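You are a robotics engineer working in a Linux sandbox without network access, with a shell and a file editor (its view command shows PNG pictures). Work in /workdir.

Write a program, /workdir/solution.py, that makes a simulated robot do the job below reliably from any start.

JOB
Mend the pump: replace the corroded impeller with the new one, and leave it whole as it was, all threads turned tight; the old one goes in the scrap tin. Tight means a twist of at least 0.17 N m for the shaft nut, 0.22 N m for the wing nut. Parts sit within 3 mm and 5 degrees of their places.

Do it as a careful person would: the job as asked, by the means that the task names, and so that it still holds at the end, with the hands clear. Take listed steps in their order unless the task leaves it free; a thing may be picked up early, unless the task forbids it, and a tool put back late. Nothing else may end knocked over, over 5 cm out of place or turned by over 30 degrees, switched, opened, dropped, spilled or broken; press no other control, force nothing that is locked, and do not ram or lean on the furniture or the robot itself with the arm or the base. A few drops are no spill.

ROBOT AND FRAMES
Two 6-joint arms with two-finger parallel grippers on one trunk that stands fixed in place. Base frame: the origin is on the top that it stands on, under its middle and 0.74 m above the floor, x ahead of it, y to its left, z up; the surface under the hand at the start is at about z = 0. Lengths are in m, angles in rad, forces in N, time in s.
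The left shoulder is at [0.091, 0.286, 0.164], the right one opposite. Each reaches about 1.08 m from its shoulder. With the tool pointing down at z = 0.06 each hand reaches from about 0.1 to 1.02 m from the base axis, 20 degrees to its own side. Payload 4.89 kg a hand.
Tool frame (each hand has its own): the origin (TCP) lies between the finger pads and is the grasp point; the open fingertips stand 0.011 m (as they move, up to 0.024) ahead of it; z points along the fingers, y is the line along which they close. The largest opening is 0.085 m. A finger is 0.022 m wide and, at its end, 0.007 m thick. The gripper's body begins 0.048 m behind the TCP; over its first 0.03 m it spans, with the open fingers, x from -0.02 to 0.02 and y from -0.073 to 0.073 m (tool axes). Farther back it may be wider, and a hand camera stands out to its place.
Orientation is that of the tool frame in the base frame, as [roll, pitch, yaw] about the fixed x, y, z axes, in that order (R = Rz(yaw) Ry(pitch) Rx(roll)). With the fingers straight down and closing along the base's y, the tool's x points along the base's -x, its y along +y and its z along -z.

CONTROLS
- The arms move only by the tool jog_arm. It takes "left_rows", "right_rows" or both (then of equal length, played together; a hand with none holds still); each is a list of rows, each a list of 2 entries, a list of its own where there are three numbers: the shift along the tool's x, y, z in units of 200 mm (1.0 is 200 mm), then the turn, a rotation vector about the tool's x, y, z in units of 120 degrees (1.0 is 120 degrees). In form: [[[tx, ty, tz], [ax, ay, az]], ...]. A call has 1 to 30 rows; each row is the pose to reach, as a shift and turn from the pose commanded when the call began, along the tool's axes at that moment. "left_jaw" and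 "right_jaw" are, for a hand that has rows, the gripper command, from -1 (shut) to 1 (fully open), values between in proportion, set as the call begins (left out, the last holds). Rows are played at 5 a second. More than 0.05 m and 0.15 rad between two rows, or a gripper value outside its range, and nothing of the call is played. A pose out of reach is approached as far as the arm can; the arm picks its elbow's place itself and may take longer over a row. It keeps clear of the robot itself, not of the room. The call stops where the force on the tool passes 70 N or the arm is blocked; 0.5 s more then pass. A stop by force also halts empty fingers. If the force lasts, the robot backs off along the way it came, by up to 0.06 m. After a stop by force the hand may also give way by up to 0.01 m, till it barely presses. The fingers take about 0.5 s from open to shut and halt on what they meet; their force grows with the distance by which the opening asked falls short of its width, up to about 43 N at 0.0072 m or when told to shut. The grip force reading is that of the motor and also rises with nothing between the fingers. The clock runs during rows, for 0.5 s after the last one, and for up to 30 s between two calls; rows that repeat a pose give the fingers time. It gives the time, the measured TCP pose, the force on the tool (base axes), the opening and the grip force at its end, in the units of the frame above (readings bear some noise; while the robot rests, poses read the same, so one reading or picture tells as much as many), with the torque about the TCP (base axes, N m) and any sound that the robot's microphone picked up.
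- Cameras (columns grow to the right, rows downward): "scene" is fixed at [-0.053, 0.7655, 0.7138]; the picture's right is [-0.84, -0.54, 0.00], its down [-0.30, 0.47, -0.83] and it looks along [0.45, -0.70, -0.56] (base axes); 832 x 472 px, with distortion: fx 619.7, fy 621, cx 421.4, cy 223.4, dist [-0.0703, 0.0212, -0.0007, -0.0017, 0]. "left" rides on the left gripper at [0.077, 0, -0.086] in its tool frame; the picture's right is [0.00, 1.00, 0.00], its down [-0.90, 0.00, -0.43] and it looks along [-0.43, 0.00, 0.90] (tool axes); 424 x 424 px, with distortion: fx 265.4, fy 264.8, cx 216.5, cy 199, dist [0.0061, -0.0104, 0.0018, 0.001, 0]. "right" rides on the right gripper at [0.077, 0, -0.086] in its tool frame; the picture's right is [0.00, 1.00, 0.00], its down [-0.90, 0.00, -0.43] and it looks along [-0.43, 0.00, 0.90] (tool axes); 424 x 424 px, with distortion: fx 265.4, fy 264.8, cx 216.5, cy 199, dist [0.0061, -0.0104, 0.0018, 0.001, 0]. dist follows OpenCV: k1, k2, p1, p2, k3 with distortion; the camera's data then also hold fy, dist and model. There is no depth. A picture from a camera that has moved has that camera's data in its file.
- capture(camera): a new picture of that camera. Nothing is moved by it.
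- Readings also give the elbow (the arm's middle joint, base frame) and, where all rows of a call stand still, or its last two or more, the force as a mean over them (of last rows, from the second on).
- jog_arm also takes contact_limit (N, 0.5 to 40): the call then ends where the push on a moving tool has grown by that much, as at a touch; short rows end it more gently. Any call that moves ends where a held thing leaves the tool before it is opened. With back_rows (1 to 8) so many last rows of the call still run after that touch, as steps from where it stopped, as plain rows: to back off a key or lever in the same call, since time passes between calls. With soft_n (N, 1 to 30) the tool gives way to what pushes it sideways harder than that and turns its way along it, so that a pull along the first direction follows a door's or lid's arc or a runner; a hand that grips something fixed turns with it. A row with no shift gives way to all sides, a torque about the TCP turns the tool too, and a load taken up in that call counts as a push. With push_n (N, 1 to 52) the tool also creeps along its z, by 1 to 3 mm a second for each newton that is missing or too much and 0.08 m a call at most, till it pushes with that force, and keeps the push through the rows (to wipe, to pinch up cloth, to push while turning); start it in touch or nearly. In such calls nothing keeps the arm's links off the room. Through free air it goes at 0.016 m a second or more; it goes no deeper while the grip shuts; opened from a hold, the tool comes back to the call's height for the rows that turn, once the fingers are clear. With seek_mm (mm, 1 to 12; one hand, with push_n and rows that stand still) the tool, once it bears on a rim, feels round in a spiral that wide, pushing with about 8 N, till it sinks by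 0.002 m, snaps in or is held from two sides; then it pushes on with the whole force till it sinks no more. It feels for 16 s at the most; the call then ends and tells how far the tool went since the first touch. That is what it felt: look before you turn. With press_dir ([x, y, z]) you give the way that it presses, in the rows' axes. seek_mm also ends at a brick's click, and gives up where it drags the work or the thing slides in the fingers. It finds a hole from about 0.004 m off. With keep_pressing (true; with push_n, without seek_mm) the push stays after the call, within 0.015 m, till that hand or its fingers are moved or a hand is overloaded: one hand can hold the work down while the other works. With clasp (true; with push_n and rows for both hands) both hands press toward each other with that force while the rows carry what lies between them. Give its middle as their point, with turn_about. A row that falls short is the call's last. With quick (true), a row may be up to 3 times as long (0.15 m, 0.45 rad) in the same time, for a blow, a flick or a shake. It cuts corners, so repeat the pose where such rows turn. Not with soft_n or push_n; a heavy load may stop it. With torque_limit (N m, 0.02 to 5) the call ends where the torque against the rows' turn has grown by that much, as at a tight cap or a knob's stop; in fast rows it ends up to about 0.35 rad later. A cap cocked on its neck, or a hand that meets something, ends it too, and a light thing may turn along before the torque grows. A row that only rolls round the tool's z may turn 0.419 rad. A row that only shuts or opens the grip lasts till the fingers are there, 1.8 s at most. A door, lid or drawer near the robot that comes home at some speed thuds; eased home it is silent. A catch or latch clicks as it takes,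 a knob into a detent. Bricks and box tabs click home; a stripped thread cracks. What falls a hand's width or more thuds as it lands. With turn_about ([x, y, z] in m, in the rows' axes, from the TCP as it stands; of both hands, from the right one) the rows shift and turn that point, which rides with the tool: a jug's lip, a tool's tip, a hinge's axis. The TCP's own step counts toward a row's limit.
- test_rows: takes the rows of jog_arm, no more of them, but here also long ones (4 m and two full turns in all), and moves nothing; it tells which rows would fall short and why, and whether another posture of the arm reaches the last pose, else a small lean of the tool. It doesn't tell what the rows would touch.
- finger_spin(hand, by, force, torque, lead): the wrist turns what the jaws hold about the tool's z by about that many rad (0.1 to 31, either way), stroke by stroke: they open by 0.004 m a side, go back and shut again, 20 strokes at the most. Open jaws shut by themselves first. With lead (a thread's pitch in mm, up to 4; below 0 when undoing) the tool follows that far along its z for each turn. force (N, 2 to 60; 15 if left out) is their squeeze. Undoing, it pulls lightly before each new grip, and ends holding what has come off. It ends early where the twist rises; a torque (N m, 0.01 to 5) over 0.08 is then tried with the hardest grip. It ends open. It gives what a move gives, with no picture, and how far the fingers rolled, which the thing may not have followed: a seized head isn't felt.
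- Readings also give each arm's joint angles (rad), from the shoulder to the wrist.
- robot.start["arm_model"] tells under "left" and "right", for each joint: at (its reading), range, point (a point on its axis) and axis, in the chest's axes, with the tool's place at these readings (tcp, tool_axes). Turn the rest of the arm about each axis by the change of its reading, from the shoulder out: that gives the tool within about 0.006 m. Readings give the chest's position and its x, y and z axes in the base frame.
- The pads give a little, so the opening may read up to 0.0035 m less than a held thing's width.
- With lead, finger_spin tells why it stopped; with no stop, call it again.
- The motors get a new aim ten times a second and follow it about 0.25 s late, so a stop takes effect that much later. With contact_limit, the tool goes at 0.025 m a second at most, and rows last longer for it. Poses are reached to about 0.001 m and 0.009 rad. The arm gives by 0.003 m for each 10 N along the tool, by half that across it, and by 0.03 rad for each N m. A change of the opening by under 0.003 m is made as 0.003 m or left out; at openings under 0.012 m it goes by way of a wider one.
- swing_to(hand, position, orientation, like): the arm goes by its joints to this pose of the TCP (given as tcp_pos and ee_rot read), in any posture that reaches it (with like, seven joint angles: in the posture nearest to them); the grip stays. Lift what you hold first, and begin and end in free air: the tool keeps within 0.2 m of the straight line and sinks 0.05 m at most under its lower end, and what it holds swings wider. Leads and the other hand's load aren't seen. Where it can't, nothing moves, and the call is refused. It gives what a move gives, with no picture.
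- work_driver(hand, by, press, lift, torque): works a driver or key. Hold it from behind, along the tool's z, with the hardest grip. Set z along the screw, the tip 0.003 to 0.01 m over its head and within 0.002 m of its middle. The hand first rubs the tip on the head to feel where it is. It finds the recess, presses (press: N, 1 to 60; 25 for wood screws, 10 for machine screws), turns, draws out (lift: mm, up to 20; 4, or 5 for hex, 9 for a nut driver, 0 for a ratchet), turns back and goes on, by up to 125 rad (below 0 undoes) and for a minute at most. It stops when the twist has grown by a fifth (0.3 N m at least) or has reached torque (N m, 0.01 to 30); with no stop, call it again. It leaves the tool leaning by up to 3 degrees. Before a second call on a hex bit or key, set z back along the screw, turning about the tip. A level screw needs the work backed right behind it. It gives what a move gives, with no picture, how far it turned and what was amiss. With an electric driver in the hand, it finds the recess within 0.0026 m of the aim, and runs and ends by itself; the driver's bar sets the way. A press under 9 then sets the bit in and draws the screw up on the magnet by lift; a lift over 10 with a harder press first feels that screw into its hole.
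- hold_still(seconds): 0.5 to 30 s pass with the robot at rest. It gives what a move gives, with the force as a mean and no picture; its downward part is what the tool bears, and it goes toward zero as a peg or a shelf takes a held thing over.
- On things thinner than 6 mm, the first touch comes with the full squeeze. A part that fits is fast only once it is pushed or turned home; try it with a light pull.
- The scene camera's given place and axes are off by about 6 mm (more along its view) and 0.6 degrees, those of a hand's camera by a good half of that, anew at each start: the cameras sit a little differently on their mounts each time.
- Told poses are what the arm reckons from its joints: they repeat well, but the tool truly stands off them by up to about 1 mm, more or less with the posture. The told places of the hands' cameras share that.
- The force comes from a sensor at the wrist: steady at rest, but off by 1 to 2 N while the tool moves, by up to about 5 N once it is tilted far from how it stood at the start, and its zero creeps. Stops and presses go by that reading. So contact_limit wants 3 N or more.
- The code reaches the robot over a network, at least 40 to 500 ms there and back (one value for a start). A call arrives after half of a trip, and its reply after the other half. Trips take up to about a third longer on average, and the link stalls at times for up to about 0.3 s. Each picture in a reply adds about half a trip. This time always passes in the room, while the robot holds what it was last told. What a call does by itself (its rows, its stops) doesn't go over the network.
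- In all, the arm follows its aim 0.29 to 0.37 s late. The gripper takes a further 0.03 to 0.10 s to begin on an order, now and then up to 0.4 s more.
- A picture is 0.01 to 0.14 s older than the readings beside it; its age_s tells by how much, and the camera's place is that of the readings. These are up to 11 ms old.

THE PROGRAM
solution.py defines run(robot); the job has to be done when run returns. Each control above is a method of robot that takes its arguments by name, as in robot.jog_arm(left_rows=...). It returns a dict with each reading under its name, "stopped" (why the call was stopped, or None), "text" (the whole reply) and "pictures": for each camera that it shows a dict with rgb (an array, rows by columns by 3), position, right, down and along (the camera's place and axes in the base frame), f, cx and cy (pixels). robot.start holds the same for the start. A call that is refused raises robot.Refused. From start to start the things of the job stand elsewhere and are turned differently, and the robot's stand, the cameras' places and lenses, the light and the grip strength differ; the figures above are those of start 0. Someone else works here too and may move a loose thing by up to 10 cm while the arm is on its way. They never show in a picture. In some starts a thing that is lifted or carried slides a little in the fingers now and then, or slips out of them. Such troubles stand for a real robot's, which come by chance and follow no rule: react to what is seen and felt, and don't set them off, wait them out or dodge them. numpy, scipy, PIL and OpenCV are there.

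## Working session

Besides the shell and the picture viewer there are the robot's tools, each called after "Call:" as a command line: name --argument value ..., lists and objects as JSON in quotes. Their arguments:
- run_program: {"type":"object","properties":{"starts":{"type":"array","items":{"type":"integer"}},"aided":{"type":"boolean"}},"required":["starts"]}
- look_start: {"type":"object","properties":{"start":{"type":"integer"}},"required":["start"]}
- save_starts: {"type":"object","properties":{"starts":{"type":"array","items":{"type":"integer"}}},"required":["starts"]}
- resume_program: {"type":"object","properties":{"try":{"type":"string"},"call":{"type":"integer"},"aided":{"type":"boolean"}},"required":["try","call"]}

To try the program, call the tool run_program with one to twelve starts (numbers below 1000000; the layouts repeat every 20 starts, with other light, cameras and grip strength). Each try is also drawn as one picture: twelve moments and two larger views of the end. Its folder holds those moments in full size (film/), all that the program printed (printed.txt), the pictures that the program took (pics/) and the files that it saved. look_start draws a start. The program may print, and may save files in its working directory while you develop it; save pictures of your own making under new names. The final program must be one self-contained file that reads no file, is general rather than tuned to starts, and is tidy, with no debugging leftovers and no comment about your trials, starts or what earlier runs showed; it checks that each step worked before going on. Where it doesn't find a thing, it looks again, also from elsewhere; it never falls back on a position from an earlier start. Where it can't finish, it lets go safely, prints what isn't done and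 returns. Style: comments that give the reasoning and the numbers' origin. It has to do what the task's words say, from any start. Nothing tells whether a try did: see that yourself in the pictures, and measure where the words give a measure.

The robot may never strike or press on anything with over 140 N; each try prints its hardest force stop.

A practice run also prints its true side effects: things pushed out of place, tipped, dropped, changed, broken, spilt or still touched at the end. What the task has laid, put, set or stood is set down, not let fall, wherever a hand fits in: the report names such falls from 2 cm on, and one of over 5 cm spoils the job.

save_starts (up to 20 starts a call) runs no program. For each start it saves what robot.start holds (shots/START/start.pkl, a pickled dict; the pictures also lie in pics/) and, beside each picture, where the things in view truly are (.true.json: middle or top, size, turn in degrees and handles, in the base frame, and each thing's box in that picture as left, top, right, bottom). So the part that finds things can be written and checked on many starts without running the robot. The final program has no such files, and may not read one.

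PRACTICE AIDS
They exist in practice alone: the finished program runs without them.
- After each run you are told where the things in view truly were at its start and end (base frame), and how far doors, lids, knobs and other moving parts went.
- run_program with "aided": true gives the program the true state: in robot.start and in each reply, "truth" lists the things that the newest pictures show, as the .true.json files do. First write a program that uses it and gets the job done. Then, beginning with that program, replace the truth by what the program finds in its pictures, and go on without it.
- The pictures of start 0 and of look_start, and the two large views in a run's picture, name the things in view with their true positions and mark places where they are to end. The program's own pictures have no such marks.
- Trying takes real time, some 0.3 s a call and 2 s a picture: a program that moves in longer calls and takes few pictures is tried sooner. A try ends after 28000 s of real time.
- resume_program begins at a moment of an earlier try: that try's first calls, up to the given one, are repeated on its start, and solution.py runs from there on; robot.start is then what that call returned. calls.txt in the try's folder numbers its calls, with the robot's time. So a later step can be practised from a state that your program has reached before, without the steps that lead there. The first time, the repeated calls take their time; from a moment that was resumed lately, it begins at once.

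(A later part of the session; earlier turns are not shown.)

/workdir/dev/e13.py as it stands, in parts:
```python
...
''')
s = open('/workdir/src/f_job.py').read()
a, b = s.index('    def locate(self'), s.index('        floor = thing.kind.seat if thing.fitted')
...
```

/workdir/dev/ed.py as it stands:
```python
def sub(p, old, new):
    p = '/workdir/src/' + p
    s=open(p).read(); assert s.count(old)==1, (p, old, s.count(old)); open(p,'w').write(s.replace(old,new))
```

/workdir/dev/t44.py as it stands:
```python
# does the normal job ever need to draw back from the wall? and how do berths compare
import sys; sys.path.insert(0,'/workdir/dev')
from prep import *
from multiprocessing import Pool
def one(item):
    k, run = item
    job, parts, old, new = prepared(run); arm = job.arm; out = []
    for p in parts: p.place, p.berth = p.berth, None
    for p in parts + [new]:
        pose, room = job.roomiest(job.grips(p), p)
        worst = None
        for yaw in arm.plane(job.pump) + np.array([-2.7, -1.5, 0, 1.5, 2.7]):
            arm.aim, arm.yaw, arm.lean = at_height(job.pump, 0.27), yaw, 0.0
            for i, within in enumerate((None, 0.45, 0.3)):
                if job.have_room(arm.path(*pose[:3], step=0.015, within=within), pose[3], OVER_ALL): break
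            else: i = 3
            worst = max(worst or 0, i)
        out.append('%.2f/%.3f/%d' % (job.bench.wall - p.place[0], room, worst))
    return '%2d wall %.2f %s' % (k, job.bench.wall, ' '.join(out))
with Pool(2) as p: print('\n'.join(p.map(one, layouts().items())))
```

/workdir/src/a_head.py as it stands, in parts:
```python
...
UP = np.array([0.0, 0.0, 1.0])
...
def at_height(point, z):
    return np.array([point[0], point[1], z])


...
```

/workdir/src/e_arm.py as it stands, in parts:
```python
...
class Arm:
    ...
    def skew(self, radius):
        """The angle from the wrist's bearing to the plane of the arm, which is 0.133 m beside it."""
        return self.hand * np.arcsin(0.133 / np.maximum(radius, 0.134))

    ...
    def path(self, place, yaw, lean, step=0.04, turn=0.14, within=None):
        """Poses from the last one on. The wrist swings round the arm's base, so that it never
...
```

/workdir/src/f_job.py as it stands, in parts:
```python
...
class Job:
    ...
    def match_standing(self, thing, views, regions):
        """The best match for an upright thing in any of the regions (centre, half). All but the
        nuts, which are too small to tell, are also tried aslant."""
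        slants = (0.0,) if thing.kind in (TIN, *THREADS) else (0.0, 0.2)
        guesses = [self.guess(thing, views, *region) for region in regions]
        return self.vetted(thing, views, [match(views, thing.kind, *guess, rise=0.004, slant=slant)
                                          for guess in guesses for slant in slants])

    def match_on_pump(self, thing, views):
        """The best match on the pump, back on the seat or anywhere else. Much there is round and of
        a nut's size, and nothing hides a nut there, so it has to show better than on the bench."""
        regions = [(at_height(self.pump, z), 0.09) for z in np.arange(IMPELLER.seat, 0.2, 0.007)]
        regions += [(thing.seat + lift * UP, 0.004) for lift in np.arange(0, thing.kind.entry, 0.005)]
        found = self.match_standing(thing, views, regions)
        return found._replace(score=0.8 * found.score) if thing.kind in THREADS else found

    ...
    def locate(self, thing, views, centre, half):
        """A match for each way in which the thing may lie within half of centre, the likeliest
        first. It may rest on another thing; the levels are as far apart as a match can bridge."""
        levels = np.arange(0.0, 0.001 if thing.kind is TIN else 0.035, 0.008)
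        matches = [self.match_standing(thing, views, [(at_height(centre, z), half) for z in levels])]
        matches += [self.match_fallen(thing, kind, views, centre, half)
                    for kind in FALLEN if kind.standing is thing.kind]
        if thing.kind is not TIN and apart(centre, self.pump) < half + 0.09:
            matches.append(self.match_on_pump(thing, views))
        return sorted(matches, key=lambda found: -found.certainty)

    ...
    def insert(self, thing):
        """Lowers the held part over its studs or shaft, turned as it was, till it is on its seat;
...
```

```bash
cd /workdir && sed -n 401,796p src/f_job.py
```

```text
            raise Setback(f"the fingers did not close on the {thing.name}")

    def note_hold(self, thing):
        """The fingers centre what they hold along the line on which they close."""
        arm, self.held = self.arm, thing
        self.hold = arm.axes.T @ thing.axes, (thing.place - arm.tcp) @ arm.axes * [1, 0, 1]

    def follow_hold(self):
        """Notes where the held thing is now; it is only ever looked at or left upright."""
        self.held.place = self.arm.tcp + self.arm.axes @ self.hold[1]
        self.held.yaw, self.held.tilt = yaw_of(self.arm.axes @ self.hold[0]), (0.0, 0.0)

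    def still_held(self):
        return self.held and self.arm.opening > self.held.kind.width / 2

    def check_hold(self):
        """Measures how the thing sits in the fingers. One picture can't tell a slide along them
        from one across, so after more than a slight one the thing has to be taken anew. A wide
        part that has tilted shows it by agreeing only half as well as its usual 0.7 to 0.8."""
        thing, was = self.held, self.hold[1]
        self.follow_hold()
        seen = self.see(thing, [self.look()], 0.006, STILL_THERE if thing.kind in THREADS else 0.5)
        self.note_hold(thing)
        if not seen or np.linalg.norm(self.hold[1] - was) > 0.0015:
            raise Setback(f"the {thing.name} has slid in the fingers")

    def let_go(self):
        self.follow_hold()
        self.held = None
        self.arm.grip(self.arm.opening + SLACK)
        self.arm.rise(HOVER, step=0.015)

    def pick_up(self, thing):
        """Takes a loose thing. It is looked at last from just over it, since it may have been
        moved while the hand was on its way. A pose that fails is not tried again."""
        for _ in range(TRIES):
            pose, _ = self.roomiest(self.grips(thing), thing)
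            if pose is None:
                raise GiveUp(f"the {thing.name} is out of reach")
            place, yaw, lean, opening = pose
            was, was_yaw = thing.place, thing.yaw
            try:
                self.travel(place + HOVER * UP, yaw, lean, opening)
                if not self.see(thing, [self.look()]):
                    self.find(thing)
                elif apart(was, thing.place) < 0.004 and abs(thing.yaw - was_yaw) < 0.15:
                    self.grasp(thing, yaw + thing.yaw - was_yaw, lean)
                    self.note_hold(thing)
                    self.arm.rise(HOVER, step=0.005, contact_limit=15)
                    return
            except Setback:
                if not self.held:
                    self.blocked.append((place, yaw, lean))
                raise
        raise Setback(f"the {thing.name} does not stay in its place")

    def set_down(self, place, floor):
        """Lowers the held thing till it rests, and lets go. The last 12 mm are slow, since it may
        have slid that far down the fingers; if it has tilted in them, its rim touches sooner."""
        arm, thing = self.arm, self.held
        if not arm.move(place + 0.012 * UP, step=0.005, contact_limit=4):
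            arm.move(place - 0.008 * UP, step=0.0015, contact_limit=3)
        if not -0.006 < arm.tcp[2] - place[2] < 0.012 + 0.2 * thing.kind.radius:
            raise Setback(f"the {thing.name} found no level place to rest")
        self.let_go()
        thing.place = at_height(thing.place, floor)
        if not self.see(thing, [self.look()]):
            self.find(thing)

    def lay_down(self):
        """Sets the held thing down on the bench; a place where that fails is not tried again."""
        thing = self.held
        if thing.berth is None:
            thing.berth = self.free_spot(thing)
        try:
            place, yaw, lean = self.pose_to_leave(thing.berth)
            self.travel(place + HOVER * UP, yaw, lean)
            self.set_down(place, 0.0)
        except Setback:
            if self.still_held():
                self.fixtures.append((*thing.berth[:2], 0.0, thing.kind.radius))
                thing.berth = None
            raise
        thing.berth = None

    def stand_up(self, nut):
        """Sets a fallen nut down with the hand leaning the other way, which turns it onto its foot,
        or from its head onto its side. The fingers' corner then dips 13 mm under their grip."""
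        up = self.hold[0] @ rot([0.0, -nut.kind.tipped, 0.0]) @ UP
        lean = np.clip(np.arctan2(-up[0], -up[2]), *LEAN_LIMITS)
        axes = hand_axes(PI if lean > 0 else 0.0, lean).T
        self.hold = axes, (fingertip(nut.kind.width) - 0.004) * UP - 0.013 * axes[:, 2]
        nut.kind, nut.berth = nut.kind.standing, None
        self.lay_down()

    def scrap(self, thing):
        """Sets the held impeller down in the middle of the tin, wherever that is by now."""
        tin = self.tin
        for _ in range(TRIES):
            was = tin.place
            place, yaw, lean = self.pose_to_leave(was + TIN_FLOOR * UP, tin)
            self.travel(place + 2 * HOVER * UP, yaw, lean)
            if not self.see(tin, [self.look()], 0.13):
                self.find(tin)
            elif apart(was, tin.place) < 0.01:
                place = place + tin.place - was
                self.arm.glide(place + HOVER * UP)
                self.set_down(place, TIN_FLOOR)
                self.arm.rise(HOVER)
                if self.see(tin, [self.look()]) and apart(thing.place, tin.place) < 0.025:
                    return
                break
        raise Setback(f"the {thing.name} does not lie in the tin")

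    # ---- at the pump

    def hover_at_pump(self, thing, yaw):
        """Goes over a part on the pump, and sees how it is turned."""
        self.travel(self.grip_place(thing) + HOVER * UP, yaw, opening=thing.kind.opening)
        if not self.see(thing, [self.look()], 0.005):
            raise Setback(f"the {thing.name} is not to be seen on the pump")

    def mating_turn(self, thing, yaw):
        """For a hand that has the thing at this yaw: how far from the middle of its range the
        wrist rolls to turn the thing as it sat."""
        turn = yaw + thing.seat_yaw - thing.yaw - self.arm.plane(thing.seat)
        return wrap(turn, thing.kind.fits)

    def stroke_ends(self, nut):
        """The yaws between which a nut is turned, about the middle of the wrist's range."""
        plane, stroke = self.arm.plane(nut.seat), THREADS[nut.kind].stroke
        return plane - stroke / 2, plane + stroke / 2

    def pulled_free(self, height):
        """With the hand aiming PULL over this height: has the nut come along? Its thread, if it
        is on it, holds the hand back."""
        return self.arm.tcp[2] > height + 0.6 * PULL and self.arm.force[2] > -3

    def unscrew(self, nut):
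        """Turns a nut off its thread, and ends holding it clear of it."""
        arm, kind, thread = self.arm, nut.kind, THREADS[nut.kind]
        low, high = self.stroke_ends(nut)
        self.hover_at_pump(nut, low)
        nut.place = at_height(nut.seat, nut.place[2])
        self.grasp(nut, low + wrap(nut.yaw - low, PI) if kind.period else low)
        if nut.place[2] > kind.seat + thread.start / 2:  # fallen back on, it may jam unless lifted
            arm.move(arm.aim + PULL * UP, step=0.001)
        for _ in range(round(2 * thread.start / thread.lead)):
            risen = nut.place[2] - kind.seat + thread.pitch * (high - arm.yaw) / (2 * PI)
            nut.place, nut.yaw = nut.seat + min(risen, thread.start) * UP, high
            place, near_end = self.grip_place(nut), risen > thread.start / 2
            arm.stroke(place + near_end * PULL * UP, high, 0.0)
            if near_end and self.pulled_free(place[2]):
                self.held, self.hold = nut, (arm.axes.T @ rot_z(high), kind.grip * UP)
                if not arm.move(place + 0.012 * UP, step=0.002, contact_limit=5):
                    arm.glide(place + (HOVER - thread.start) * UP, step=0.01)
                    return
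                self.held = None
            arm.stroke(place, low, thread.opening)
            arm.settle()
        raise Setback(f"the {nut.name} does not come off")

    def lift_out(self, thing):
        """Lifts a loose part straight out of the pump. A seated impeller's square bore shows how
        the shaft stands; the shaft's end hides some of it, so the median of three looks counts."""
        yaw, seated = self.arm.plane(thing.seat), thing.place[2] < thing.kind.seat + 0.002
        self.hover_at_pump(thing, yaw)
        readings = [thing.yaw]
        self.grasp(thing, yaw)
        readings.append(thing.yaw)
        self.note_hold(thing)
        self.arm.rise(thing.kind.entry + 0.008, step=0.004, contact_limit=15)
        if thing.kind is IMPELLER and seated:
            self.follow_hold()
            self.see(thing, [self.look()], 0.005)
            thing.seat_yaw = np.median([*readings, thing.yaw])

    def insert(self, thing):
        """Lowers the held part over its studs or shaft, turned as it was, till it is on its seat;
        a nut, till it has taken its thread."""
        arm, kind, thread = self.arm, thing.kind, THREADS.get(thing.kind)
        rest = thread.start if thread else 0.0

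        def pose(along, across, turns):
            self.follow_hold()
            mating = arm.plane(thing.seat) + self.mating_turn(thing, yaw_of(arm.axes))
            yaw = self.stroke_ends(thing)[1] if thread else mating + turns * kind.play
            offset = np.array([along, across, 0]) / 1000 - self.hold[1]
            return thing.seat + hand_axes(yaw) @ offset, yaw

        place, yaw = pose(0, 0, 0)
        self.travel(place + (kind.entry + 0.025) * UP, yaw)
        self.check_hold()
        for nudge in NUDGES:
            if nudge[2] and not kind.play:
                continue
            place, yaw = pose(*nudge)
            over = place + (kind.entry + 0.004) * UP
            arm.glide(over, yaw, step=0.01)
            arm.move(place + (rest - 0.005) * UP, step=0.0015, contact_limit=4)
            if arm.tcp[2] < place[2] + rest + 0.002 and (not thread or self.takes_thread(thing)):
                return
            arm.glide(over, step=0.005)
        raise Setback(f"the {thing.name} does not go in")

    def takes_thread(self, nut):
        """Turns a nut that rests on its thread by one stroke under a light push. If a pull shows
        that the thread has taken it, lets go."""
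        arm, thread = self.arm, THREADS[nut.kind]
        low, _ = self.stroke_ends(nut)
        rest = arm.tcp
        arm.move(rest - (thread.lead + 0.0012) * UP, low, turn=0.2, quick=True)
        height = arm.tcp[2]
        arm.move(at_height(rest, height + PULL + 0.001), step=0.001)
        if self.pulled_free(height + 0.001):
            return False
        nut.place, nut.yaw, self.held = nut.seat + (thread.start - thread.lead) * UP, low, None
        arm.move(at_height(rest, height), wait=1, opening=thread.opening)
        return True

    def run_down(self, nut):
        """Turns a started nut till it meets its seat. A fast stroke would stop too late there."""
        arm, kind, thread = self.arm, nut.kind, THREADS[nut.kind]
        low, high = self.stroke_ends(nut)
        for _ in range(round(1.5 * thread.start / thread.lead)):
            arm.stroke(nut.place + thread.grip * UP, high, thread.opening)
            arm.settle()
            nut.place = nut.seat + max(nut.place[2] - kind.seat - thread.lead, 0.0) * UP
            near_seat = nut.place[2] - kind.seat < 0.0006
            met = arm.stroke(nut.place + thread.grip * UP, low, 0.0, 0.14 if near_seat else 0.43,
                             torque_limit=0.15 if near_seat else 0.25)
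            nut.yaw = arm.yaw
            if near_seat and (met or arm.twist > 0.15):
                nut.place = nut.seat
                arm.grip(thread.opening)
                arm.glide(self.grip_place(nut) + HOVER * UP, step=0.015)
                return
        raise Setback(f"the {nut.name} does not reach its seat")

    def tighten(self, nut):
        """Turns a seated nut on in small steps, feeling the twist at rest. Fingers that slip round
        a wing nut's hub come up against its wings; the round shaft nut slips for good, and then
        has all that the grip can give."""
        arm, kind, thread = self.arm, nut.kind, THREADS[nut.kind]
        first = arm.plane(nut.seat) + ROLL - 0.2
        self.hover_at_pump(nut, first - (first - nut.yaw) % PI)
        nut.place = nut.seat
        self.grasp(nut, first - (first - nut.yaw) % PI if kind.period else arm.yaw)
        twists = [0.0, 0.0]
        while arm.yaw > first - 2 * ROLL + 0.3 and np.mean(twists[-2:]) < thread.aim:
            if not kind.period and max(twists[:-14] + [0.0]) > thread.tight:
                break  # a further radian would have brought the twist to its aim
            arm.move(yaw=arm.yaw - 0.07)
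            twists.append(arm.twist)
        nut.yaw = arm.yaw
        arm.grip(thread.opening)
        arm.glide(nut.seat + (kind.grip + HOVER) * UP, step=0.015)
        if np.mean(sorted(twists)[-2:]) < thread.enough:
            raise Setback(f"the {nut.name} does not get tight")
        self.confirm(nut)

    def confirm(self, thing):
        """Checks that a part that was let go sits where it belongs, within the job's 3 mm."""
        thing.place = thing.seat
        if not self.see(thing, [self.look()], 0.005) or apart(thing.place, thing.seat) > 0.003:
            raise Setback(f"the {thing.name} does not sit right")

    # ---- the steps; each can begin from wherever a setback has left its thing

    def take(self, thing):
        if not thing.fitted:
            self.pick_up(thing)
            if thing.kind.tipped:
                self.stand_up(thing)
                raise Setback(f"the {thing.name} has fallen over")  # so it is looked at anew
        elif thing.kind in THREADS:
            self.unscrew(thing)
        else:
            self.lift_out(thing)

    def take_off(self, thing):
        if thing.berth is not None or thing.fitted:
            self.take(thing)
            self.lay_down()

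    def throw_out(self, thing):
        self.take(thing)
        self.scrap(thing)

    def put_on(self, thing):
        self.take(thing)
        if abs(self.hold[0][0, 2]) > 0.03 or self.arm.opening > thing.kind.width + 0.004:
            raise Setback(f"the {thing.name} is not held square")  # so it is stood in the open
        self.insert(thing)
        if thing.kind in THREADS:
            self.run_down(thing)
        else:
            self.let_go()
        self.confirm(thing)

    def recover(self, thing):
        """Gets the hand empty and clear after a setback, and sees where the thing is. One that
        can't be lifted is caught on the pump, which holds it when the fingers open."""
        arm = self.arm
        if self.still_held() and not arm.move(arm.aim + HOVER * UP, step=0.005, contact_limit=15):
            self.lay_down()
            return
        if self.held:
            self.follow_hold()
            self.held = None
        arm.grip(max(arm.opening, thing.kind.width) + SLACK)
        if arm.aim[2] < 0.3:
            arm.rise(HOVER, step=0.015)
        self.find(thing)

    def persist(self, step, thing):
        trouble = None
        for _ in range(TRIES):
            try:
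                if trouble:
                    self.recover(thing)
                return step(thing)
            except Setback as setback:
                trouble = setback
        raise GiveUp(trouble)

    def prepare(self):
        """Moves the right arm out of the way, finds the things and keeps places on the bench for
        the parts, the largest first. Returns the parts in the order in which they come off, the
        corroded impeller and the new one."""
        other = Arm(self.robot, "right")
        other.glide(at_height(other.aim, 0.5))
        aside = other.base + 0.42 * heading(-2.18) + 0.5 * UP
        other.glide(aside, other.plane(aside), step=0.09, turn=0.3, quick=True)
        self.tin, new = self.take_stock()

        def seated(name, kind, place):
            seat = at_height(place, kind.seat)
            return Thing(name, kind, seat, self.pump_yaw, seat, self.pump_yaw)

        studs = [self.pump + STUD_CIRCLE * heading(self.pump_yaw + third) for third in THIRDS]
        parts = [seated(f"wing nut {k + 1}", WING_NUT, stud) for k, stud in enumerate(studs)]
        parts += [seated(name, kind, self.pump) for name, kind in
                  (("cover", COVER), ("diffuser plate", DIFFUSER), ("shaft nut", SHAFT_NUT))]
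        old = seated("corroded impeller", IMPELLER, self.pump)
        self.things = parts + [old, new, self.tin]
        # The studs, the housing, the spout's end, and the right arm with the berth that it is given.
        spout = self.pump + rot_z(self.pump_yaw) @ [0.02, -0.095, 0.0]
        self.fixtures = [(*stud[:2], 0.175, 0.012) for stud in studs]
        self.fixtures += [(*self.pump[:2], 0.175, 0.06), (*spout[:2], 0.155, 0.014),
                          (*other.base[:2], 1.0, 0.15)]
        self.swing = self.widest_swing(studs)
        for part in sorted(parts, key=lambda part: -part.kind.radius):
            part.berth = self.free_spot(part)
        return parts, old, new

    def mend(self):
        parts, old, new = self.prepare()
        *wing_nuts, cover, diffuser, shaft_nut = parts
        # All three wing nuts are run down before any is tightened, so that the cover stays level.
        steps = ([(self.take_off, part) for part in parts]
                 + [(self.throw_out, old), (self.put_on, new), (self.put_on, shaft_nut),
                    (self.tighten, shaft_nut), (self.put_on, diffuser), (self.put_on, cover)]
                 + [(step, nut) for step in (self.put_on, self.tighten) for nut in wing_nuts])
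        self.to_do = [f"{step.__name__.replace('_', ' ')} the {part.name}" for step, part in steps]
        for step, thing in steps:
            new.seat, new.seat_yaw = old.seat, old.seat_yaw
            self.persist(step, thing)
            self.to_do.pop(0)

    def stand_back(self):
        """Leaves the hand empty and well over the pump. A thing for which no place is found is
        at last lowered onto whatever is under it."""
        arm = self.arm
        for tries in range(TRIES):
            try:
                if self.held and tries < TRIES / 2:
                    self.recover(self.held)
                elif self.held:
                    arm.move(at_height(arm.aim, 0.0), step=0.005, contact_limit=4)
                    self.let_go()
                arm.grip(arm.opening + SLACK)
                arm.glide(at_height(arm.aim, max(arm.aim[2], 0.36)))
                return
            except (GiveUp, Setback, self.robot.Refused) as trouble:
                print("While standing back:", trouble)


def run(robot):
    job = Job(robot)
    try:
        job.mend()
        print("The pump is mended.")
    except (GiveUp, Setback, robot.Refused) as trouble:
        print(f"Stopped: {trouble}. Not done: {'; '.join(job.to_do)}.")
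    job.stand_back()
```

```bash
cd /workdir && mkdir -p tmp/v5 && cp src/*.py tmp/v5/ && cat > tmp/e6.py <<'EOF'
import sys
sys.path.insert(0, '/workdir/dev')
from ed import sub
sub('/workdir/src/e_arm.py', '''"""The angle from the wrist's bearing to the plane of the arm, which is 0.133 m beside it."""''',
    '''"""The angle from the wrist's bearing to the arm's plane, which is 0.133 m beside it."""''')
sub('/workdir/src/f_job.py', '''        regions += [(thing.seat + lift * UP, 0.004) for lift in np.arange(0, thing.kind.entry, 0.005)]
''', '''        regions += [(thing.seat + z * UP, 0.004) for z in np.arange(0, thing.kind.entry, 0.005)]
''')
sub('/workdir/src/f_job.py', '''        matches = [self.match_standing(thing, views, [(at_height(centre, z), half) for z in levels])]
''', '''        regions = [(at_height(centre, z), half) for z in levels]
        matches = [self.match_standing(thing, views, regions)]
''')
sub('/workdir/src/f_job.py', '''# The studs, the housing, the spout's end, and the right arm with the berth that it is given.''',
    '''# The studs, the housing, the spout's end, and the right arm with a wide berth.''')
EOF
cat dev/ed.py; python tmp/e6.py && awk 'length > 100 {print FILENAME": "FNR}' src/[a-f]*.py; ./build.sh && timeout 550 python dev/t44.py 2>&1 | tail -25
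```

```text
def sub(p, old, new):
    p = '/workdir/src/' + p
    s=open(p).read(); assert s.count(old)==1, (p, old, s.count(old)); open(p,'w').write(s.replace(old,new))
1594 ../solution.py
 0 wall 0.73 0.31/0.068/0 0.17/0.063/0 0.32/0.102/0 0.24/0.048/0 0.34/0.027/0 0.19/0.082/0 0.47/0.041/0
 1 wall 0.68 0.18/0.073/0 0.11/0.065/0 0.19/0.090/0 0.38/0.025/0 0.27/0.042/0 0.26/0.103/0 0.49/0.045/0
 2 wall 0.78 0.36/0.089/0 0.45/0.050/0 0.23/0.058/0 0.25/0.040/0 0.36/0.016/0 0.37/0.100/0 0.58/0.020/0
 3 wall 0.73 0.24/0.095/0 0.34/0.046/0 0.32/0.095/0 0.24/0.046/0 0.39/0.040/0 0.11/0.042/0 0.59/0.037/0
 4 wall 0.78 0.23/0.050/0 0.60/0.044/0 0.23/0.076/0 0.43/0.043/0 0.60/0.021/0 0.12/0.051/0 0.39/0.007/0
 5 wall 0.68 0.21/0.095/0 0.26/0.101/0 0.12/0.075/0 0.24/0.054/0 0.36/0.035/0 0.10/0.045/0 0.48/0.014/0
 6 wall 0.73 0.24/0.094/0 0.12/0.075/0 0.33/0.101/0 0.40/0.038/0 0.24/0.043/0 0.14/0.043/0 0.41/0.013/0
 7 wall 0.73 0.17/0.076/0 0.24/0.102/0 0.24/0.044/0 0.38/0.044/0 0.27/0.033/0 0.11/0.045/0 0.39/0.006/0
 8 wall 0.73 0.14/0.046/0 0.30/0.093/0 0.18/0.065/0 0.34/0.049/0 0.50/0.047/0 0.20/0.045/0 0.43/0.033/0
 9 wall 0.78 0.60/0.061/0 0.23/0.068/0 0.13/0.085/0 0.43/0.041/0 0.60/0.013/0 0.25/0.088/0 0.28/0.023/0
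10 wall 0.68 0.26/0.090/0 0.44/0.049/0 0.13/0.065/0 0.24/0.044/0 0.32/0.021/0 0.24/0.097/0 0.32/0.004/0
11 wall 0.68 0.20/0.011/0 0.11/0.015/0 0.24/0.005/0 0.44/0.026/0 0.33/0.038/0 0.57/0.026/0 0.66/0.031/0
12 wall 0.63 0.09/0.042/0 0.08/0.035/0 0.09/0.042/0 0.24/0.046/0 0.38/0.033/0 0.17/0.044/0 0.48/0.016/0
13 wall 0.73 0.17/0.084/0 0.24/0.104/0 0.11/0.030/0 0.38/0.041/0 0.27/0.036/0 0.11/0.042/0 0.40/0.005/0
14 wall 0.78 0.26/0.091/0 0.36/0.101/0 0.13/0.085/0 0.24/0.047/0 0.60/0.042/0 0.23/0.083/0 0.38/0.033/0
15 wall 0.74 0.20/0.094/0 0.12/0.067/0 0.24/0.096/0 0.41/0.035/0 0.28/0.045/0 0.33/0.107/0 0.60/0.027/0
16 wall 0.73 0.27/0.094/0 0.12/0.066/0 0.23/0.075/0 0.38/0.041/0 0.21/0.041/0 0.08/0.035/0 0.42/0.018/0
17 wall 0.73 0.31/0.097/0 0.17/0.058/0 0.27/0.097/0 0.25/0.046/0 0.35/0.025/0 0.14/0.064/0 0.52/0.055/0
18 wall 0.73 0.27/0.094/0 0.12/0.075/0 0.19/0.073/0 0.38/0.044/0 0.21/0.049/0 0.12/0.048/0 0.62/0.041/0
19 wall 0.63 0.08/0.030/0 0.08/0.035/0 0.14/0.030/0 0.24/0.041/0 0.37/0.022/0 0.44/0.017/0 0.50/0.014/0Traceback (most recent call last):
  File "/workdir/tmp/e6.py", line 4, in <module>
    sub('/workdir/src/e_arm.py', '''"""The angle from the wrist's bearing to the plane of the arm, which is 0.133 m beside it."""''',
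    ~~~^^^^^^^^^^^^^^^^^^^^^^^^^^^^^^^^^^^^^^^^^^^^^^^^^^^^^^^^^^^^^^^^^^^^^^^^^^^^^^^^^^^^^^^^^^^^^^^^^^^^^^^^^^^^^^^^^^^^^^^^^^^^^^
        '''"""The angle from the wrist's bearing to the arm's plane, which is 0.133 m beside it."""''')
        ^^^^^^^^^^^^^^^^^^^^^^^^^^^^^^^^^^^^^^^^^^^^^^^^^^^^^^^^^^^^^^^^^^^^^^^^^^^^^^^^^^^^^^^^^^^^^^^
  File "/workdir/dev/ed.py", line 3, in sub
    s=open(p).read(); assert s.count(old)==1, (p, old, s.count(old)); open(p,'w').write(s.replace(old,new))
      ~~~~^^^
FileNotFoundError: [Errno 2] No such file or directory: '/workdir/src//workdir/src/e_arm.py'
```

```bash
cd /workdir && sed -i 's#/workdir/src/##' tmp/e6.py && python tmp/e6.py && awk 'length > 100 {print FILENAME": "FNR}' src/[a-f]*.py; ./build.sh && cat src/z_debug.py | head -120
```

```text
1595 ../solution.py


# ======================================================================= development logging
import pickle, os, traceback, sys
_log = open('log.txt', 'w'); _S = {'n': 0, 'truth': {}, 'all': [], 'depth': 0, 't': 0, 'job': None, 'pic': None}
np.set_printoptions(precision=4, suppress=True, linewidth=250)
def _p(*a): print(' '.join(str(x) for x in a), file=_log, flush=True)
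def _fmt(a):
    if isinstance(a, Thing): return '<%s %s %.3f>' % (a.name, np.round(a.place, 4), a.yaw)
    if isinstance(a, (float, np.floating)): return '%.4f' % a
    if isinstance(a, np.ndarray): return str(np.round(a, 4))
    if isinstance(a, (list, tuple)): return '[%d]' % len(a) if len(a) > 4 or (a and isinstance(a[0], View)) else '(' + ', '.join(map(_fmt, a)) + ')'
    return str(a)[:60]
def _true(thing, near):
    names = {'cover': 'pump cover'}; nm = names.get(thing.name, 'wing nut' if thing.name.startswith('wing') else thing.name)
    out = []
    for t in _S['all']:
        if t['name'] != nm: continue
        c = np.array(t.get('centre', t.get('top')), float)
        if thing.kind is COVER: c = c - 0.014 * heading(np.radians(t['yaw'] + 90))
        c[2] = t['foot_top_z'][0] if 'foot_top_z' in t else 0
        out.append((np.linalg.norm(c - near), c, t))
    return min(out, key=lambda o: o[0])[1:] if out else (None, None)
_REPLAY = None
_tape = []; _rec = open('tape.pkl', 'wb')
def _read_tape(path):
    out = []
    with open(path, 'rb') as fh:
        while True:
            try: out.append(pickle.load(fh))
            except EOFError: return out
class _Robot:
    def __init__(s, r):
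        s.r, s.start, s.Refused = r, r.start, r.Refused
        if _REPLAY:
            t = _read_tape('/workdir/runs/%s/tape.pkl' % _REPLAY[0]); s.start = t[0][1]; _tape.extend(t[1:_REPLAY[1] + 1])
        pickle.dump(('start', {**s.start, 'pictures': {c: {k: v for k, v in p.items() if k != 'rgb'} for c, p in s.start['pictures'].items()}}), _rec)
    def __getattr__(s, f):
        def call(**kw):
            if _S['n'] < len(_tape):
                g, rep = _tape[_S['n']]; rep = dict(rep)
                assert g == f, ('replay differs', _S['n'], g, f)
                if f == 'capture': rep['pictures'] = {'left': {**rep['pictures']['left'], 'rgb': cv2.imdecode(rep['pictures']['left']['rgb'], 1)}}
            else: rep = getattr(s.r, f)(**kw)
            keep = dict(rep)
            if f == 'capture': keep['pictures'] = {'left': {**rep['pictures']['left'], 'rgb': cv2.imencode('.png', rep['pictures']['left']['rgb'])[1]}}
            pickle.dump((f, keep), _rec); _rec.flush()
            _S['n'] += 1; _S['t'] = rep.get('t', _S['t'])
            if rep.get('truth'): _S['all'] = rep['truth']
            side = 'right' if 'right_rows' in kw else 'left'
            if f == 'capture':
                job = _S['job']; pic = keep['pictures']['left']; _S['pic'] = _S['n']
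                st = {k: getattr(job.arm, k) for k in ('tcp', 'axes', 'opening', 'eye', 'eye_axes')}
                pickle.dump({'pic': pic, 'truth': rep.get('truth'), 'arm': st, 'mount': job.mount, 'held': job.held and job.held.name, 'hold': job.hold, 'stack': [fr.name for fr in traceback.extract_stack()][-9:]}, open('%03d.pkl' % _S['n'], 'wb'))
                _p('#%d t=%.1f capture' % (_S['n'], _S['t']), 'm-c', np.round((job.arm.tcp - job.arm.aim) * 1000, 1))
            elif f == 'jog_arm':
                ex = [l for l in rep['text'].split('\n') if not l.startswith(('t:', 'left_', 'right_', 'chest', 'right joints', 'left joints', 'stops so', 'stopped', 'head'))]
                job = _S['job']; tr = ''
                if job.held and side == 'left':
                    tcp = np.array(rep['left_tcp_pos']); R = Rotation.from_euler('xyz', rep['left_ee_rot']).as_matrix()
                    c, t = _true(job.held, tcp)
                    if c is not None: tr = 'TRUE-IN-HAND %s tilt %s yaw %.0f' % (np.round((c - tcp) @ R * 1000, 1), t.get('tilt'), wrap(t['yaw'] - np.degrees(yaw_of(R)), 360))
                elif _S.get('watch') and side == 'left':
                    c, t = _true(_S['watch'], _S['watch'].place)
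                    if c is not None: tr = 'TRUE-NUT z %.3f yaw %.0f' % (c[2], t['yaw'])
                _p('#%d t=%.1f %s r%d' % (_S['n'], _S['t'], side[0], len(kw[side + '_rows'])), {k.replace(side + '_', ''): (round(v, 2) if isinstance(v, float) else v) for k, v in kw.items() if 'rows' not in k},
                   np.array(rep[side + '_tcp_pos']), 'y%.3f' % yaw_of(Rotation.from_euler('xyz', rep[side + '_ee_rot']).as_matrix()), 'F', np.array(rep[side + '_ft_force']), 'Tz', rep[side + '_wrist_torque'][2], 'w', rep[side + '_gripper_width'], 'g', rep[side + '_grip_force'],
                   ('STOP ' + rep['stopped'][11:70]) if rep['stopped'] else '', ('TEXT %s' % ex) if ex else '', tr)
            else: _p('#%d %s' % (_S['n'], f), rep['text'][:200])
            return rep
        return call
_best = best
def best(m):
    r = _best(m); _S['agree'] = r.score; return r
_agree = agreement
def agreement(*a):
    r = _agree(*a)
    if sys._getframe(1).f_code.co_name == 'measure_pump': _S['agree'] = r
    return r
def _wrap(name):
    f = getattr(Job, name)
    def g(self, *a, **k):
        _S['job'] = self
        quiet = name in ('see', 'free_spot', 'pulled_free', 'travel', 'locate')
        if not quiet: _p('>', name, *map(_fmt, a))
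        before = a[0].place.copy() if name == 'see' else None
        if name == 'see': _S['agree'] = 0
        _S['depth'] += 1
        if name in ('tighten', 'run_down', 'unscrew'): _S['watch'] = a[0]
        elif name in ('confirm', 'lay_down', 'pick_up'): _S['watch'] = None
        try: r = f(self, *a, **k)
        except Exception as e:
            if e is not _S.get('exc'): _p('!! %s: %s' % (type(e).__name__, e))
            _S['exc'] = e; raise
        finally: _S['depth'] -= 1
        if name == 'see':
            c, t = _true(a[0], a[0].place)
            _p('SEE', a[0].name, r, 'pic', _S['pic'], 'agree %.2f' % _S['agree'], np.round(a[0].place, 4), '%.3f' % a[0].yaw, 'moved', np.round((a[0].place - before)[:2] * 1000, 1), '' if c is None else 'err %s dyaw %.1f tilt %s' % (np.round((a[0].place - c) * 1000, 1), wrap(np.degrees(a[0].yaw) - t['yaw'], 30 if a[0].kind is COVER else 90), t.get('tilt')))
        elif name == 'locate': _p('LOCATE', ' | '.join('%.2f t%.0f %s %.2f' % (m.score, np.degrees(m.kind.tipped), np.round(m.place, 3), m.yaw) for m in r))
        elif name == 'find':
            c, t = _true(a[0], a[0].place); _p('FOUND', _fmt(a[0]), np.round(a[0].tilt, 2), 'fitted', a[0].fitted, 'tipped %.0f' % np.degrees(a[0].kind.tipped), '' if c is None else 'err %s tilt %s' % (np.round((a[0].place - c) * 1000, 1), t.get('tilt')))
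        elif name == 'measure_pump': _p('PUMP', self.pump, '%.4f' % self.pump_yaw, np.round(self.mount * 1000, 1), 'agree %.2f' % _S['agree'])
        elif name in ('free_spot', 'pulled_free'): _p('=', name, _fmt(r))
        return r
    g.__name__ = name; setattr(Job, name, g)
for _n in [n for n, v in vars(Job).items() if callable(v) and not isinstance(v, staticmethod) and n not in ('__init__', 'look', 'look_from', 'posts', 'room', 'roomiest', 'stroke_ends', 'note_hold', 'follow_hold', 'mating_turn', 'clear_height', 'pose_to_leave', 'widest_swing', 'take', 'others', 'guess', 'in_reach', 'was_blocked', 'grips', 'still_held', 'leads', 'match_fallen', 'match_standing', 'match_on_pump', 'ruled_out', 'vetted', 'have_room', 'ways_to_leave')]: _wrap(_n)
_glide = Arm.glide
def glide(self, *a, **k):
    if k.get('within'): _p('WITHIN', k['within'], 'by feel' if 'contact_limit' in k else '')
    return _glide(self, *a, **k)
Arm.glide = glide
_run = run
def run(robot):
    try: _run(_Robot(robot))
    except Exception: _p(traceback.format_exc()); print(traceback.format_exc()[-600:])
    print('t', _S['t'], 'calls', _S['n'])
```

Call:
run_program --starts '[112,113,114,115,116,117,118,119,120,121,122,123]' --aided false

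```text
start 112: the program ran to its end; ended at 1424 s after 609 calls; force stops 0; side effects: none; picture: runs/024_start112/film.png
truly, at the start (base frame, m): new impeller middle [0.146, -0.009, 0.013], turned 173.0 degrees; diffuser plate middle [0.19, 0.15, 0.162], turned -90.0 degrees; pump cover middle [0.204, 0.15, 0.181], turned -90.0 degrees; shaft nut middle [0.19, 0.15, 0.165], turned -90.0 degrees; wing nut middle [0.264, 0.15, 0.174], turned -90.0 degrees; wing nut middle [0.153, 0.214, 0.174], turned -90.0 degrees; wing nut middle [0.153, 0.086, 0.174], turned -90.0 degrees; scrap tin top [0.18, -0.195, 0.004], turned -90.0 degrees; leaflet middle [0.447, -0.17, 0.133], turned -79.0 degrees
truly, at the end (base frame, m): diffuser plate middle [0.19, 0.15, 0.162], turned -90.0 degrees; pump cover middle [0.205, 0.15, 0.181], turned -90.0 degrees; shaft nut middle [0.19, 0.15, 0.165], turned 43.0 degrees; wing nut middle [0.264, 0.15, 0.174], turned 15.0 degrees; wing nut middle [0.153, 0.214, 0.174], turned 16.0 degrees; wing nut middle [0.153, 0.086, 0.174], turned -179.0 degrees; corroded impeller middle [0.181, -0.195, 0.017], turned -90.0 degrees; scrap tin top [0.18, -0.195, 0.004], turned -90.0 degrees
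The pump is mended.
t 1423.6 calls 609

start 113: the program ran to its end; ended at 1370 s after 586 calls; force stops 0; side effects: none; picture: runs/024_start113/film.png
truly, at the start (base frame, m): new impeller middle [0.329, -0.003, 0.013], turned -165.0 degrees; diffuser plate middle [0.29, 0.15, 0.162], turned -90.0 degrees; pump cover middle [0.304, 0.15, 0.181], turned -90.0 degrees; shaft nut middle [0.29, 0.15, 0.165], turned -90.0 degrees; wing nut middle [0.364, 0.15, 0.174], turned -90.0 degrees; wing nut middle [0.253, 0.214, 0.174], turned -90.0 degrees; wing nut middle [0.253, 0.086, 0.174], turned -90.0 degrees; scrap tin top [0.202, -0.138, 0.004], turned 89.0 degrees; leaflet middle [0.538, -0.07, 0.133], turned -99.0 degrees
truly, at the end (base frame, m): pump cover middle [0.305, 0.15, 0.181], turned -90.0 degrees; wing nut middle [0.364, 0.15, 0.174], turned -158.0 degrees; wing nut middle [0.253, 0.214, 0.174], turned 42.0 degrees; wing nut middle [0.253, 0.086, 0.174], turned 7.0 degrees; corroded impeller middle [0.203, -0.138, 0.017], turned -90.0 degrees; scrap tin top [0.202, -0.138, 0.004], turned 89.0 degrees; scrap tin middle [0.202, -0.138, 0.015], turned 89.0 degrees; leaflet middle [0.538, -0.07, 0.133], turned -99.0 degrees
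The pump is mended.
t 1370.4 calls 586

start 114: the program ran to its end; ended at 1476 s after 686 calls; force stops 0; side effects: none; picture: runs/024_start114/film.png
truly, at the start (base frame, m): new impeller middle [0.395, 0.25, 0.013], turned -32.0 degrees; diffuser plate middle [0.34, 0.1, 0.162], turned -90.0 degrees; pump cover middle [0.354, 0.1, 0.181], turned -90.0 degrees; shaft nut middle [0.34, 0.1, 0.165], turned -90.0 degrees; wing nut middle [0.414, 0.1, 0.174], turned -90.0 degrees; wing nut middle [0.303, 0.164, 0.174], turned -90.0 degrees; wing nut middle [0.303, 0.036, 0.174], turned -90.0 degrees; scrap tin top [0.291, -0.165, 0.004], turned -9.0 degrees; leaflet middle [0.511, -0.245, 0.133], turned -83.0 degrees
truly, at the end (base frame, m): diffuser plate middle [0.34, 0.1, 0.162], turned -90.0 degrees; pump cover middle [0.355, 0.1, 0.181], turned -90.0 degrees; wing nut middle [0.414, 0.1, 0.174], turned -170.0 degrees; wing nut middle [0.303, 0.164, 0.174], turned 19.0 degrees; wing nut middle [0.303, 0.036, 0.174], turned -176.0 degrees; corroded impeller middle [0.291, -0.165, 0.017], turned -90.0 degrees; scrap tin top [0.291, -0.165, 0.004], turned -10.0 degrees; scrap tin middle [0.291, -0.165, 0.015], turned -10.0 degrees; leaflet middle [0.511, -0.245, 0.133], turned -83.0 degrees
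The pump is mended.
t 1476.4 calls 686

start 115: the program ran to its end; ended at 1706 s after 706 calls; force stops 0; side effects: none; picture: runs/024_start115/film.png
truly, at the start (base frame, m): new impeller middle [0.135, -0.048, 0.013], turned 169.0 degrees; pump cover middle [0.304, 0.1, 0.181], turned -90.0 degrees; wing nut middle [0.364, 0.1, 0.174], turned -90.0 degrees; wing nut middle [0.253, 0.164, 0.174], turned -90.0 degrees; wing nut middle [0.253, 0.036, 0.174], turned -90.0 degrees; scrap tin top [0.298, -0.143, 0.004], turned 76.0 degrees; leaflet middle [0.524, -0.223, 0.133], turned -81.0 degrees
truly, at the end (base frame, m): pump cover middle [0.304, 0.1, 0.181], turned -90.0 degrees; wing nut middle [0.364, 0.1, 0.174], turned -163.0 degrees; wing nut middle [0.253, 0.164, 0.174], turned 34.0 degrees; wing nut middle [0.253, 0.036, 0.174], turned -176.0 degrees; corroded impeller middle [0.3, -0.144, 0.017], turned -92.0 degrees; scrap tin top [0.298, -0.143, 0.004], turned 76.0 degrees; scrap tin middle [0.298, -0.143, 0.015], turned 76.0 degrees
The pump is mended.
t 1705.9 calls 706

start 116: the program ran to its end; ended at 1376 s after 615 calls; force stops 0; side effects: none; picture: runs/024_start116/film.png
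truly, at the start (base frame, m): new impeller middle [0.308, -0.056, 0.013], turned -118.0 degrees; pump cover middle [0.304, 0.15, 0.181], turned -90.0 degrees; wing nut middle [0.364, 0.15, 0.174], turned -90.0 degrees; wing nut middle [0.253, 0.214, 0.174], turned -90.0 degrees; wing nut middle [0.253, 0.086, 0.174], turned -90.0 degrees; scrap tin top [0.28, -0.195, 0.004], turned -90.0 degrees; leaflet middle [0.501, 0.023, 0.133], turned -90.0 degrees
truly, at the end (base frame, m): pump cover middle [0.305, 0.15, 0.181], turned -90.0 degrees; wing nut middle [0.364, 0.15, 0.174], turned -160.0 degrees; wing nut middle [0.253, 0.214, 0.174], turned 36.0 degrees; wing nut middle [0.253, 0.086, 0.174], turned 9.0 degrees; corroded impeller middle [0.278, -0.195, 0.017], turned -90.0 degrees; scrap tin top [0.28, -0.195, 0.004], turned -90.0 degrees; leaflet middle [0.501, 0.023, 0.133], turned -90.0 degrees
The pump is mended.
t 1376.2 calls 615

start 117: the program ran to its end; ended at 1412 s after 636 calls; force stops 0; side effects: none; picture: runs/024_start117/film.png
truly, at the start (base frame, m): new impeller middle [0.207, -0.032, 0.013], turned -124.0 degrees; pump cover middle [0.304, 0.15, 0.181], turned -90.0 degrees; shaft nut middle [0.29, 0.15, 0.165], turned -90.0 degrees; wing nut middle [0.364, 0.15, 0.174], turned -90.0 degrees; wing nut middle [0.253, 0.214, 0.174], turned -90.0 degrees; wing nut middle [0.253, 0.086, 0.174], turned -90.0 degrees; scrap tin top [0.28, -0.195, 0.004], turned -90.0 degrees; leaflet middle [0.56, -0.046, 0.133], turned -82.0 degrees
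truly, at the end (base frame, m): pump cover middle [0.305, 0.151, 0.181], turned -90.0 degrees; shaft nut middle [0.29, 0.15, 0.165], turned 19.0 degrees; wing nut middle [0.364, 0.15, 0.174], turned -157.0 degrees; wing nut middle [0.253, 0.214, 0.174], turned 33.0 degrees; wing nut middle [0.253, 0.086, 0.174], turned 10.0 degrees; corroded impeller middle [0.28, -0.194, 0.017], turned -90.0 degrees; scrap tin top [0.28, -0.195, 0.004], turned -90.0 degrees; leaflet middle [0.56, -0.046, 0.133], turned -82.0 degrees
The pump is mended.
t 1412.2 calls 636

start 118: the program ran to its end; ended at 1367 s after 615 calls; force stops 0; side effects: none; picture: runs/024_start118/film.png
truly, at the start (base frame, m): new impeller middle [0.112, 0.091, 0.013], turned 161.0 degrees; diffuser plate middle [0.29, 0.15, 0.162], turned -90.0 degrees; pump cover middle [0.304, 0.15, 0.181], turned -90.0 degrees; wing nut middle [0.364, 0.15, 0.174], turned -90.0 degrees; wing nut middle [0.253, 0.214, 0.174], turned -90.0 degrees; wing nut middle [0.253, 0.086, 0.174], turned -90.0 degrees; scrap tin top [0.28, -0.195, 0.004], turned -90.0 degrees; leaflet middle [0.533, 0.03, 0.133], turned -92.0 degrees
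truly, at the end (base frame, m): pump cover middle [0.305, 0.15, 0.181], turned -90.0 degrees; wing nut middle [0.364, 0.15, 0.174], turned -158.0 degrees; wing nut middle [0.253, 0.214, 0.174], turned 25.0 degrees; wing nut middle [0.253, 0.086, 0.174], turned 7.0 degrees; corroded impeller middle [0.279, -0.194, 0.017], turned -90.0 degrees; scrap tin top [0.28, -0.195, 0.004], turned -90.0 degrees; leaflet middle [0.533, 0.03, 0.133], turned -92.0 degrees
The pump is mended.
t 1367.2 calls 615

start 119: the program ran to its end; ended at 1491 s after 636 calls; force stops 0; side effects: none; picture: runs/024_start119/film.png
truly, at the start (base frame, m): new impeller middle [0.126, -0.012, 0.013], turned 150.0 degrees; diffuser plate middle [0.19, 0.15, 0.162], turned -90.0 degrees; pump cover middle [0.204, 0.15, 0.181], turned -90.0 degrees; shaft nut middle [0.19, 0.15, 0.165], turned -90.0 degrees; wing nut middle [0.264, 0.15, 0.174], turned -90.0 degrees; wing nut middle [0.153, 0.214, 0.174], turned -90.0 degrees; wing nut middle [0.153, 0.086, 0.174], turned -90.0 degrees; scrap tin top [0.18, -0.195, 0.004], turned -90.0 degrees; leaflet middle [0.463, -0.124, 0.133], turned -82.0 degrees
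truly, at the end (base frame, m): diffuser plate middle [0.19, 0.15, 0.162], turned -89.0 degrees; pump cover middle [0.204, 0.15, 0.181], turned -90.0 degrees; shaft nut middle [0.19, 0.15, 0.165], turned -160.0 degrees; wing nut middle [0.264, 0.15, 0.174], turned 11.0 degrees; wing nut middle [0.153, 0.214, 0.174], turned 22.0 degrees; wing nut middle [0.153, 0.086, 0.174], turned 175.0 degrees; corroded impeller middle [0.182, -0.195, 0.017], turned -120.0 degrees; scrap tin top [0.18, -0.195, 0.004], turned -90.0 degrees
The pump is mended.
t 1490.4 calls 636

start 120: the program ran to its end; ended at 1186 s after 565 calls; force stops 0; side effects: none; picture: runs/024_start120/film.png
truly, at the start (base frame, m): new impeller middle [0.264, -0.03, 0.013], turned 110.0 degrees; diffuser plate middle [0.29, 0.15, 0.162], turned -90.0 degrees; pump cover middle [0.304, 0.15, 0.181], turned -90.0 degrees; shaft nut middle [0.29, 0.15, 0.165], turned -90.0 degrees; wing nut middle [0.364, 0.15, 0.174], turned -90.0 degrees; wing nut middle [0.253, 0.214, 0.174], turned -90.0 degrees; wing nut middle [0.253, 0.086, 0.174], turned -90.0 degrees; scrap tin top [0.28, -0.195, 0.004], turned -90.0 degrees; leaflet middle [0.531, -0.176, 0.133], turned -106.0 degrees; scrap tin middle [0.28, -0.195, 0.015], turned -90.0 degrees
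truly, at the end (base frame, m): pump cover middle [0.305, 0.15, 0.181], turned -90.0 degrees; wing nut middle [0.364, 0.15, 0.174], turned -160.0 degrees; wing nut middle [0.253, 0.214, 0.174], turned 36.0 degrees; wing nut middle [0.253, 0.086, 0.174], turned 10.0 degrees; corroded impeller middle [0.279, -0.195, 0.017], turned -90.0 degrees; scrap tin top [0.28, -0.195, 0.004], turned -90.0 degrees
The pump is mended.
t 1186.3 calls 565

start 121: the program ran to its end; ended at 1547 s after 593 calls; force stops 0; side effects: none; picture: runs/024_start121/film.png
truly, at the start (base frame, m): new impeller middle [0.191, -0.122, 0.013], turned 19.0 degrees; pump cover middle [0.254, 0.05, 0.181], turned -90.0 degrees; wing nut middle [0.314, 0.05, 0.174], turned -90.0 degrees; wing nut middle [0.203, 0.114, 0.174], turned -90.0 degrees; wing nut middle [0.203, -0.014, 0.174], turned -90.0 degrees; scrap tin top [0.23, -0.295, 0.004], turned -90.0 degrees; leaflet middle [0.452, -0.285, 0.133], turned -79.0 degrees
truly, at the end (base frame, m): diffuser plate middle [0.24, 0.05, 0.162], turned -90.0 degrees; pump cover middle [0.255, 0.05, 0.181], turned -90.0 degrees; wing nut middle [0.314, 0.05, 0.174], turned -177.0 degrees; wing nut middle [0.203, 0.114, 0.174], turned 6.0 degrees; wing nut middle [0.203, -0.014, 0.174], turned -3.0 degrees; corroded impeller middle [0.23, -0.295, 0.017], turned -75.0 degrees; scrap tin top [0.23, -0.295, 0.004], turned -90.0 degrees
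The pump is mended.
t 1547.2 calls 593

start 122: the program ran to its end; ended at 1303 s after 572 calls; force stops 0; side effects: none; picture: runs/024_start122/film.png
truly, at the start (base frame, m): new impeller middle [0.203, 0.095, 0.013], turned 154.0 degrees; diffuser plate middle [0.34, 0.1, 0.162], turned -90.0 degrees; pump cover middle [0.354, 0.1, 0.181], turned -90.0 degrees; shaft nut middle [0.34, 0.1, 0.165], turned -90.0 degrees; wing nut middle [0.414, 0.1, 0.174], turned -90.0 degrees; wing nut middle [0.303, 0.164, 0.174], turned -90.0 degrees; wing nut middle [0.303, 0.036, 0.174], turned -90.0 degrees; scrap tin top [0.227, -0.069, 0.004], turned -75.0 degrees; leaflet middle [0.59, -0.11, 0.133], turned -89.0 degrees
truly, at the end (base frame, m): pump cover middle [0.354, 0.101, 0.181], turned -90.0 degrees; wing nut middle [0.414, 0.1, 0.174], turned -162.0 degrees; wing nut middle [0.303, 0.164, 0.174], turned 26.0 degrees; wing nut middle [0.303, 0.036, 0.174], turned -173.0 degrees; corroded impeller middle [0.226, -0.069, 0.017], turned -45.0 degrees; scrap tin top [0.227, -0.069, 0.004], turned -75.0 degrees; scrap tin middle [0.227, -0.069, 0.015], turned -75.0 degrees; leaflet middle [0.59, -0.11, 0.133], turned -89.0 degrees
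The pump is mended.
t 1303.1 calls 572

start 123: the program ran to its end; ended at 1365 s after 590 calls; force stops 0; side effects: none; picture: runs/024_start123/film.png
truly, at the start (base frame, m): new impeller middle [0.137, -0.023, 0.013], turned 155.0 degrees; diffuser plate middle [0.29, 0.15, 0.162], turned -90.0 degrees; pump cover middle [0.304, 0.15, 0.181], turned -90.0 degrees; shaft nut middle [0.29, 0.15, 0.165], turned -90.0 degrees; wing nut middle [0.364, 0.15, 0.174], turned -90.0 degrees; wing nut middle [0.253, 0.214, 0.174], turned -90.0 degrees; wing nut middle [0.253, 0.086, 0.174], turned -90.0 degrees; scrap tin top [0.28, -0.195, 0.004], turned -90.0 degrees; leaflet middle [0.586, -0.143, 0.133], turned -95.0 degrees; scrap tin middle [0.28, -0.195, 0.015], turned -90.0 degrees
truly, at the end (base frame, m): pump cover middle [0.305, 0.15, 0.181], turned -90.0 degrees; wing nut middle [0.364, 0.15, 0.174], turned -163.0 degrees; wing nut middle [0.253, 0.214, 0.174], turned 28.0 degrees; wing nut middle [0.253, 0.086, 0.174], turned -168.0 degrees; corroded impeller middle [0.281, -0.195, 0.017], turned -90.0 degrees; scrap tin top [0.28, -0.195, 0.004], turned -90.0 degrees
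The pump is mended.
t 1365.1 calls 590
```

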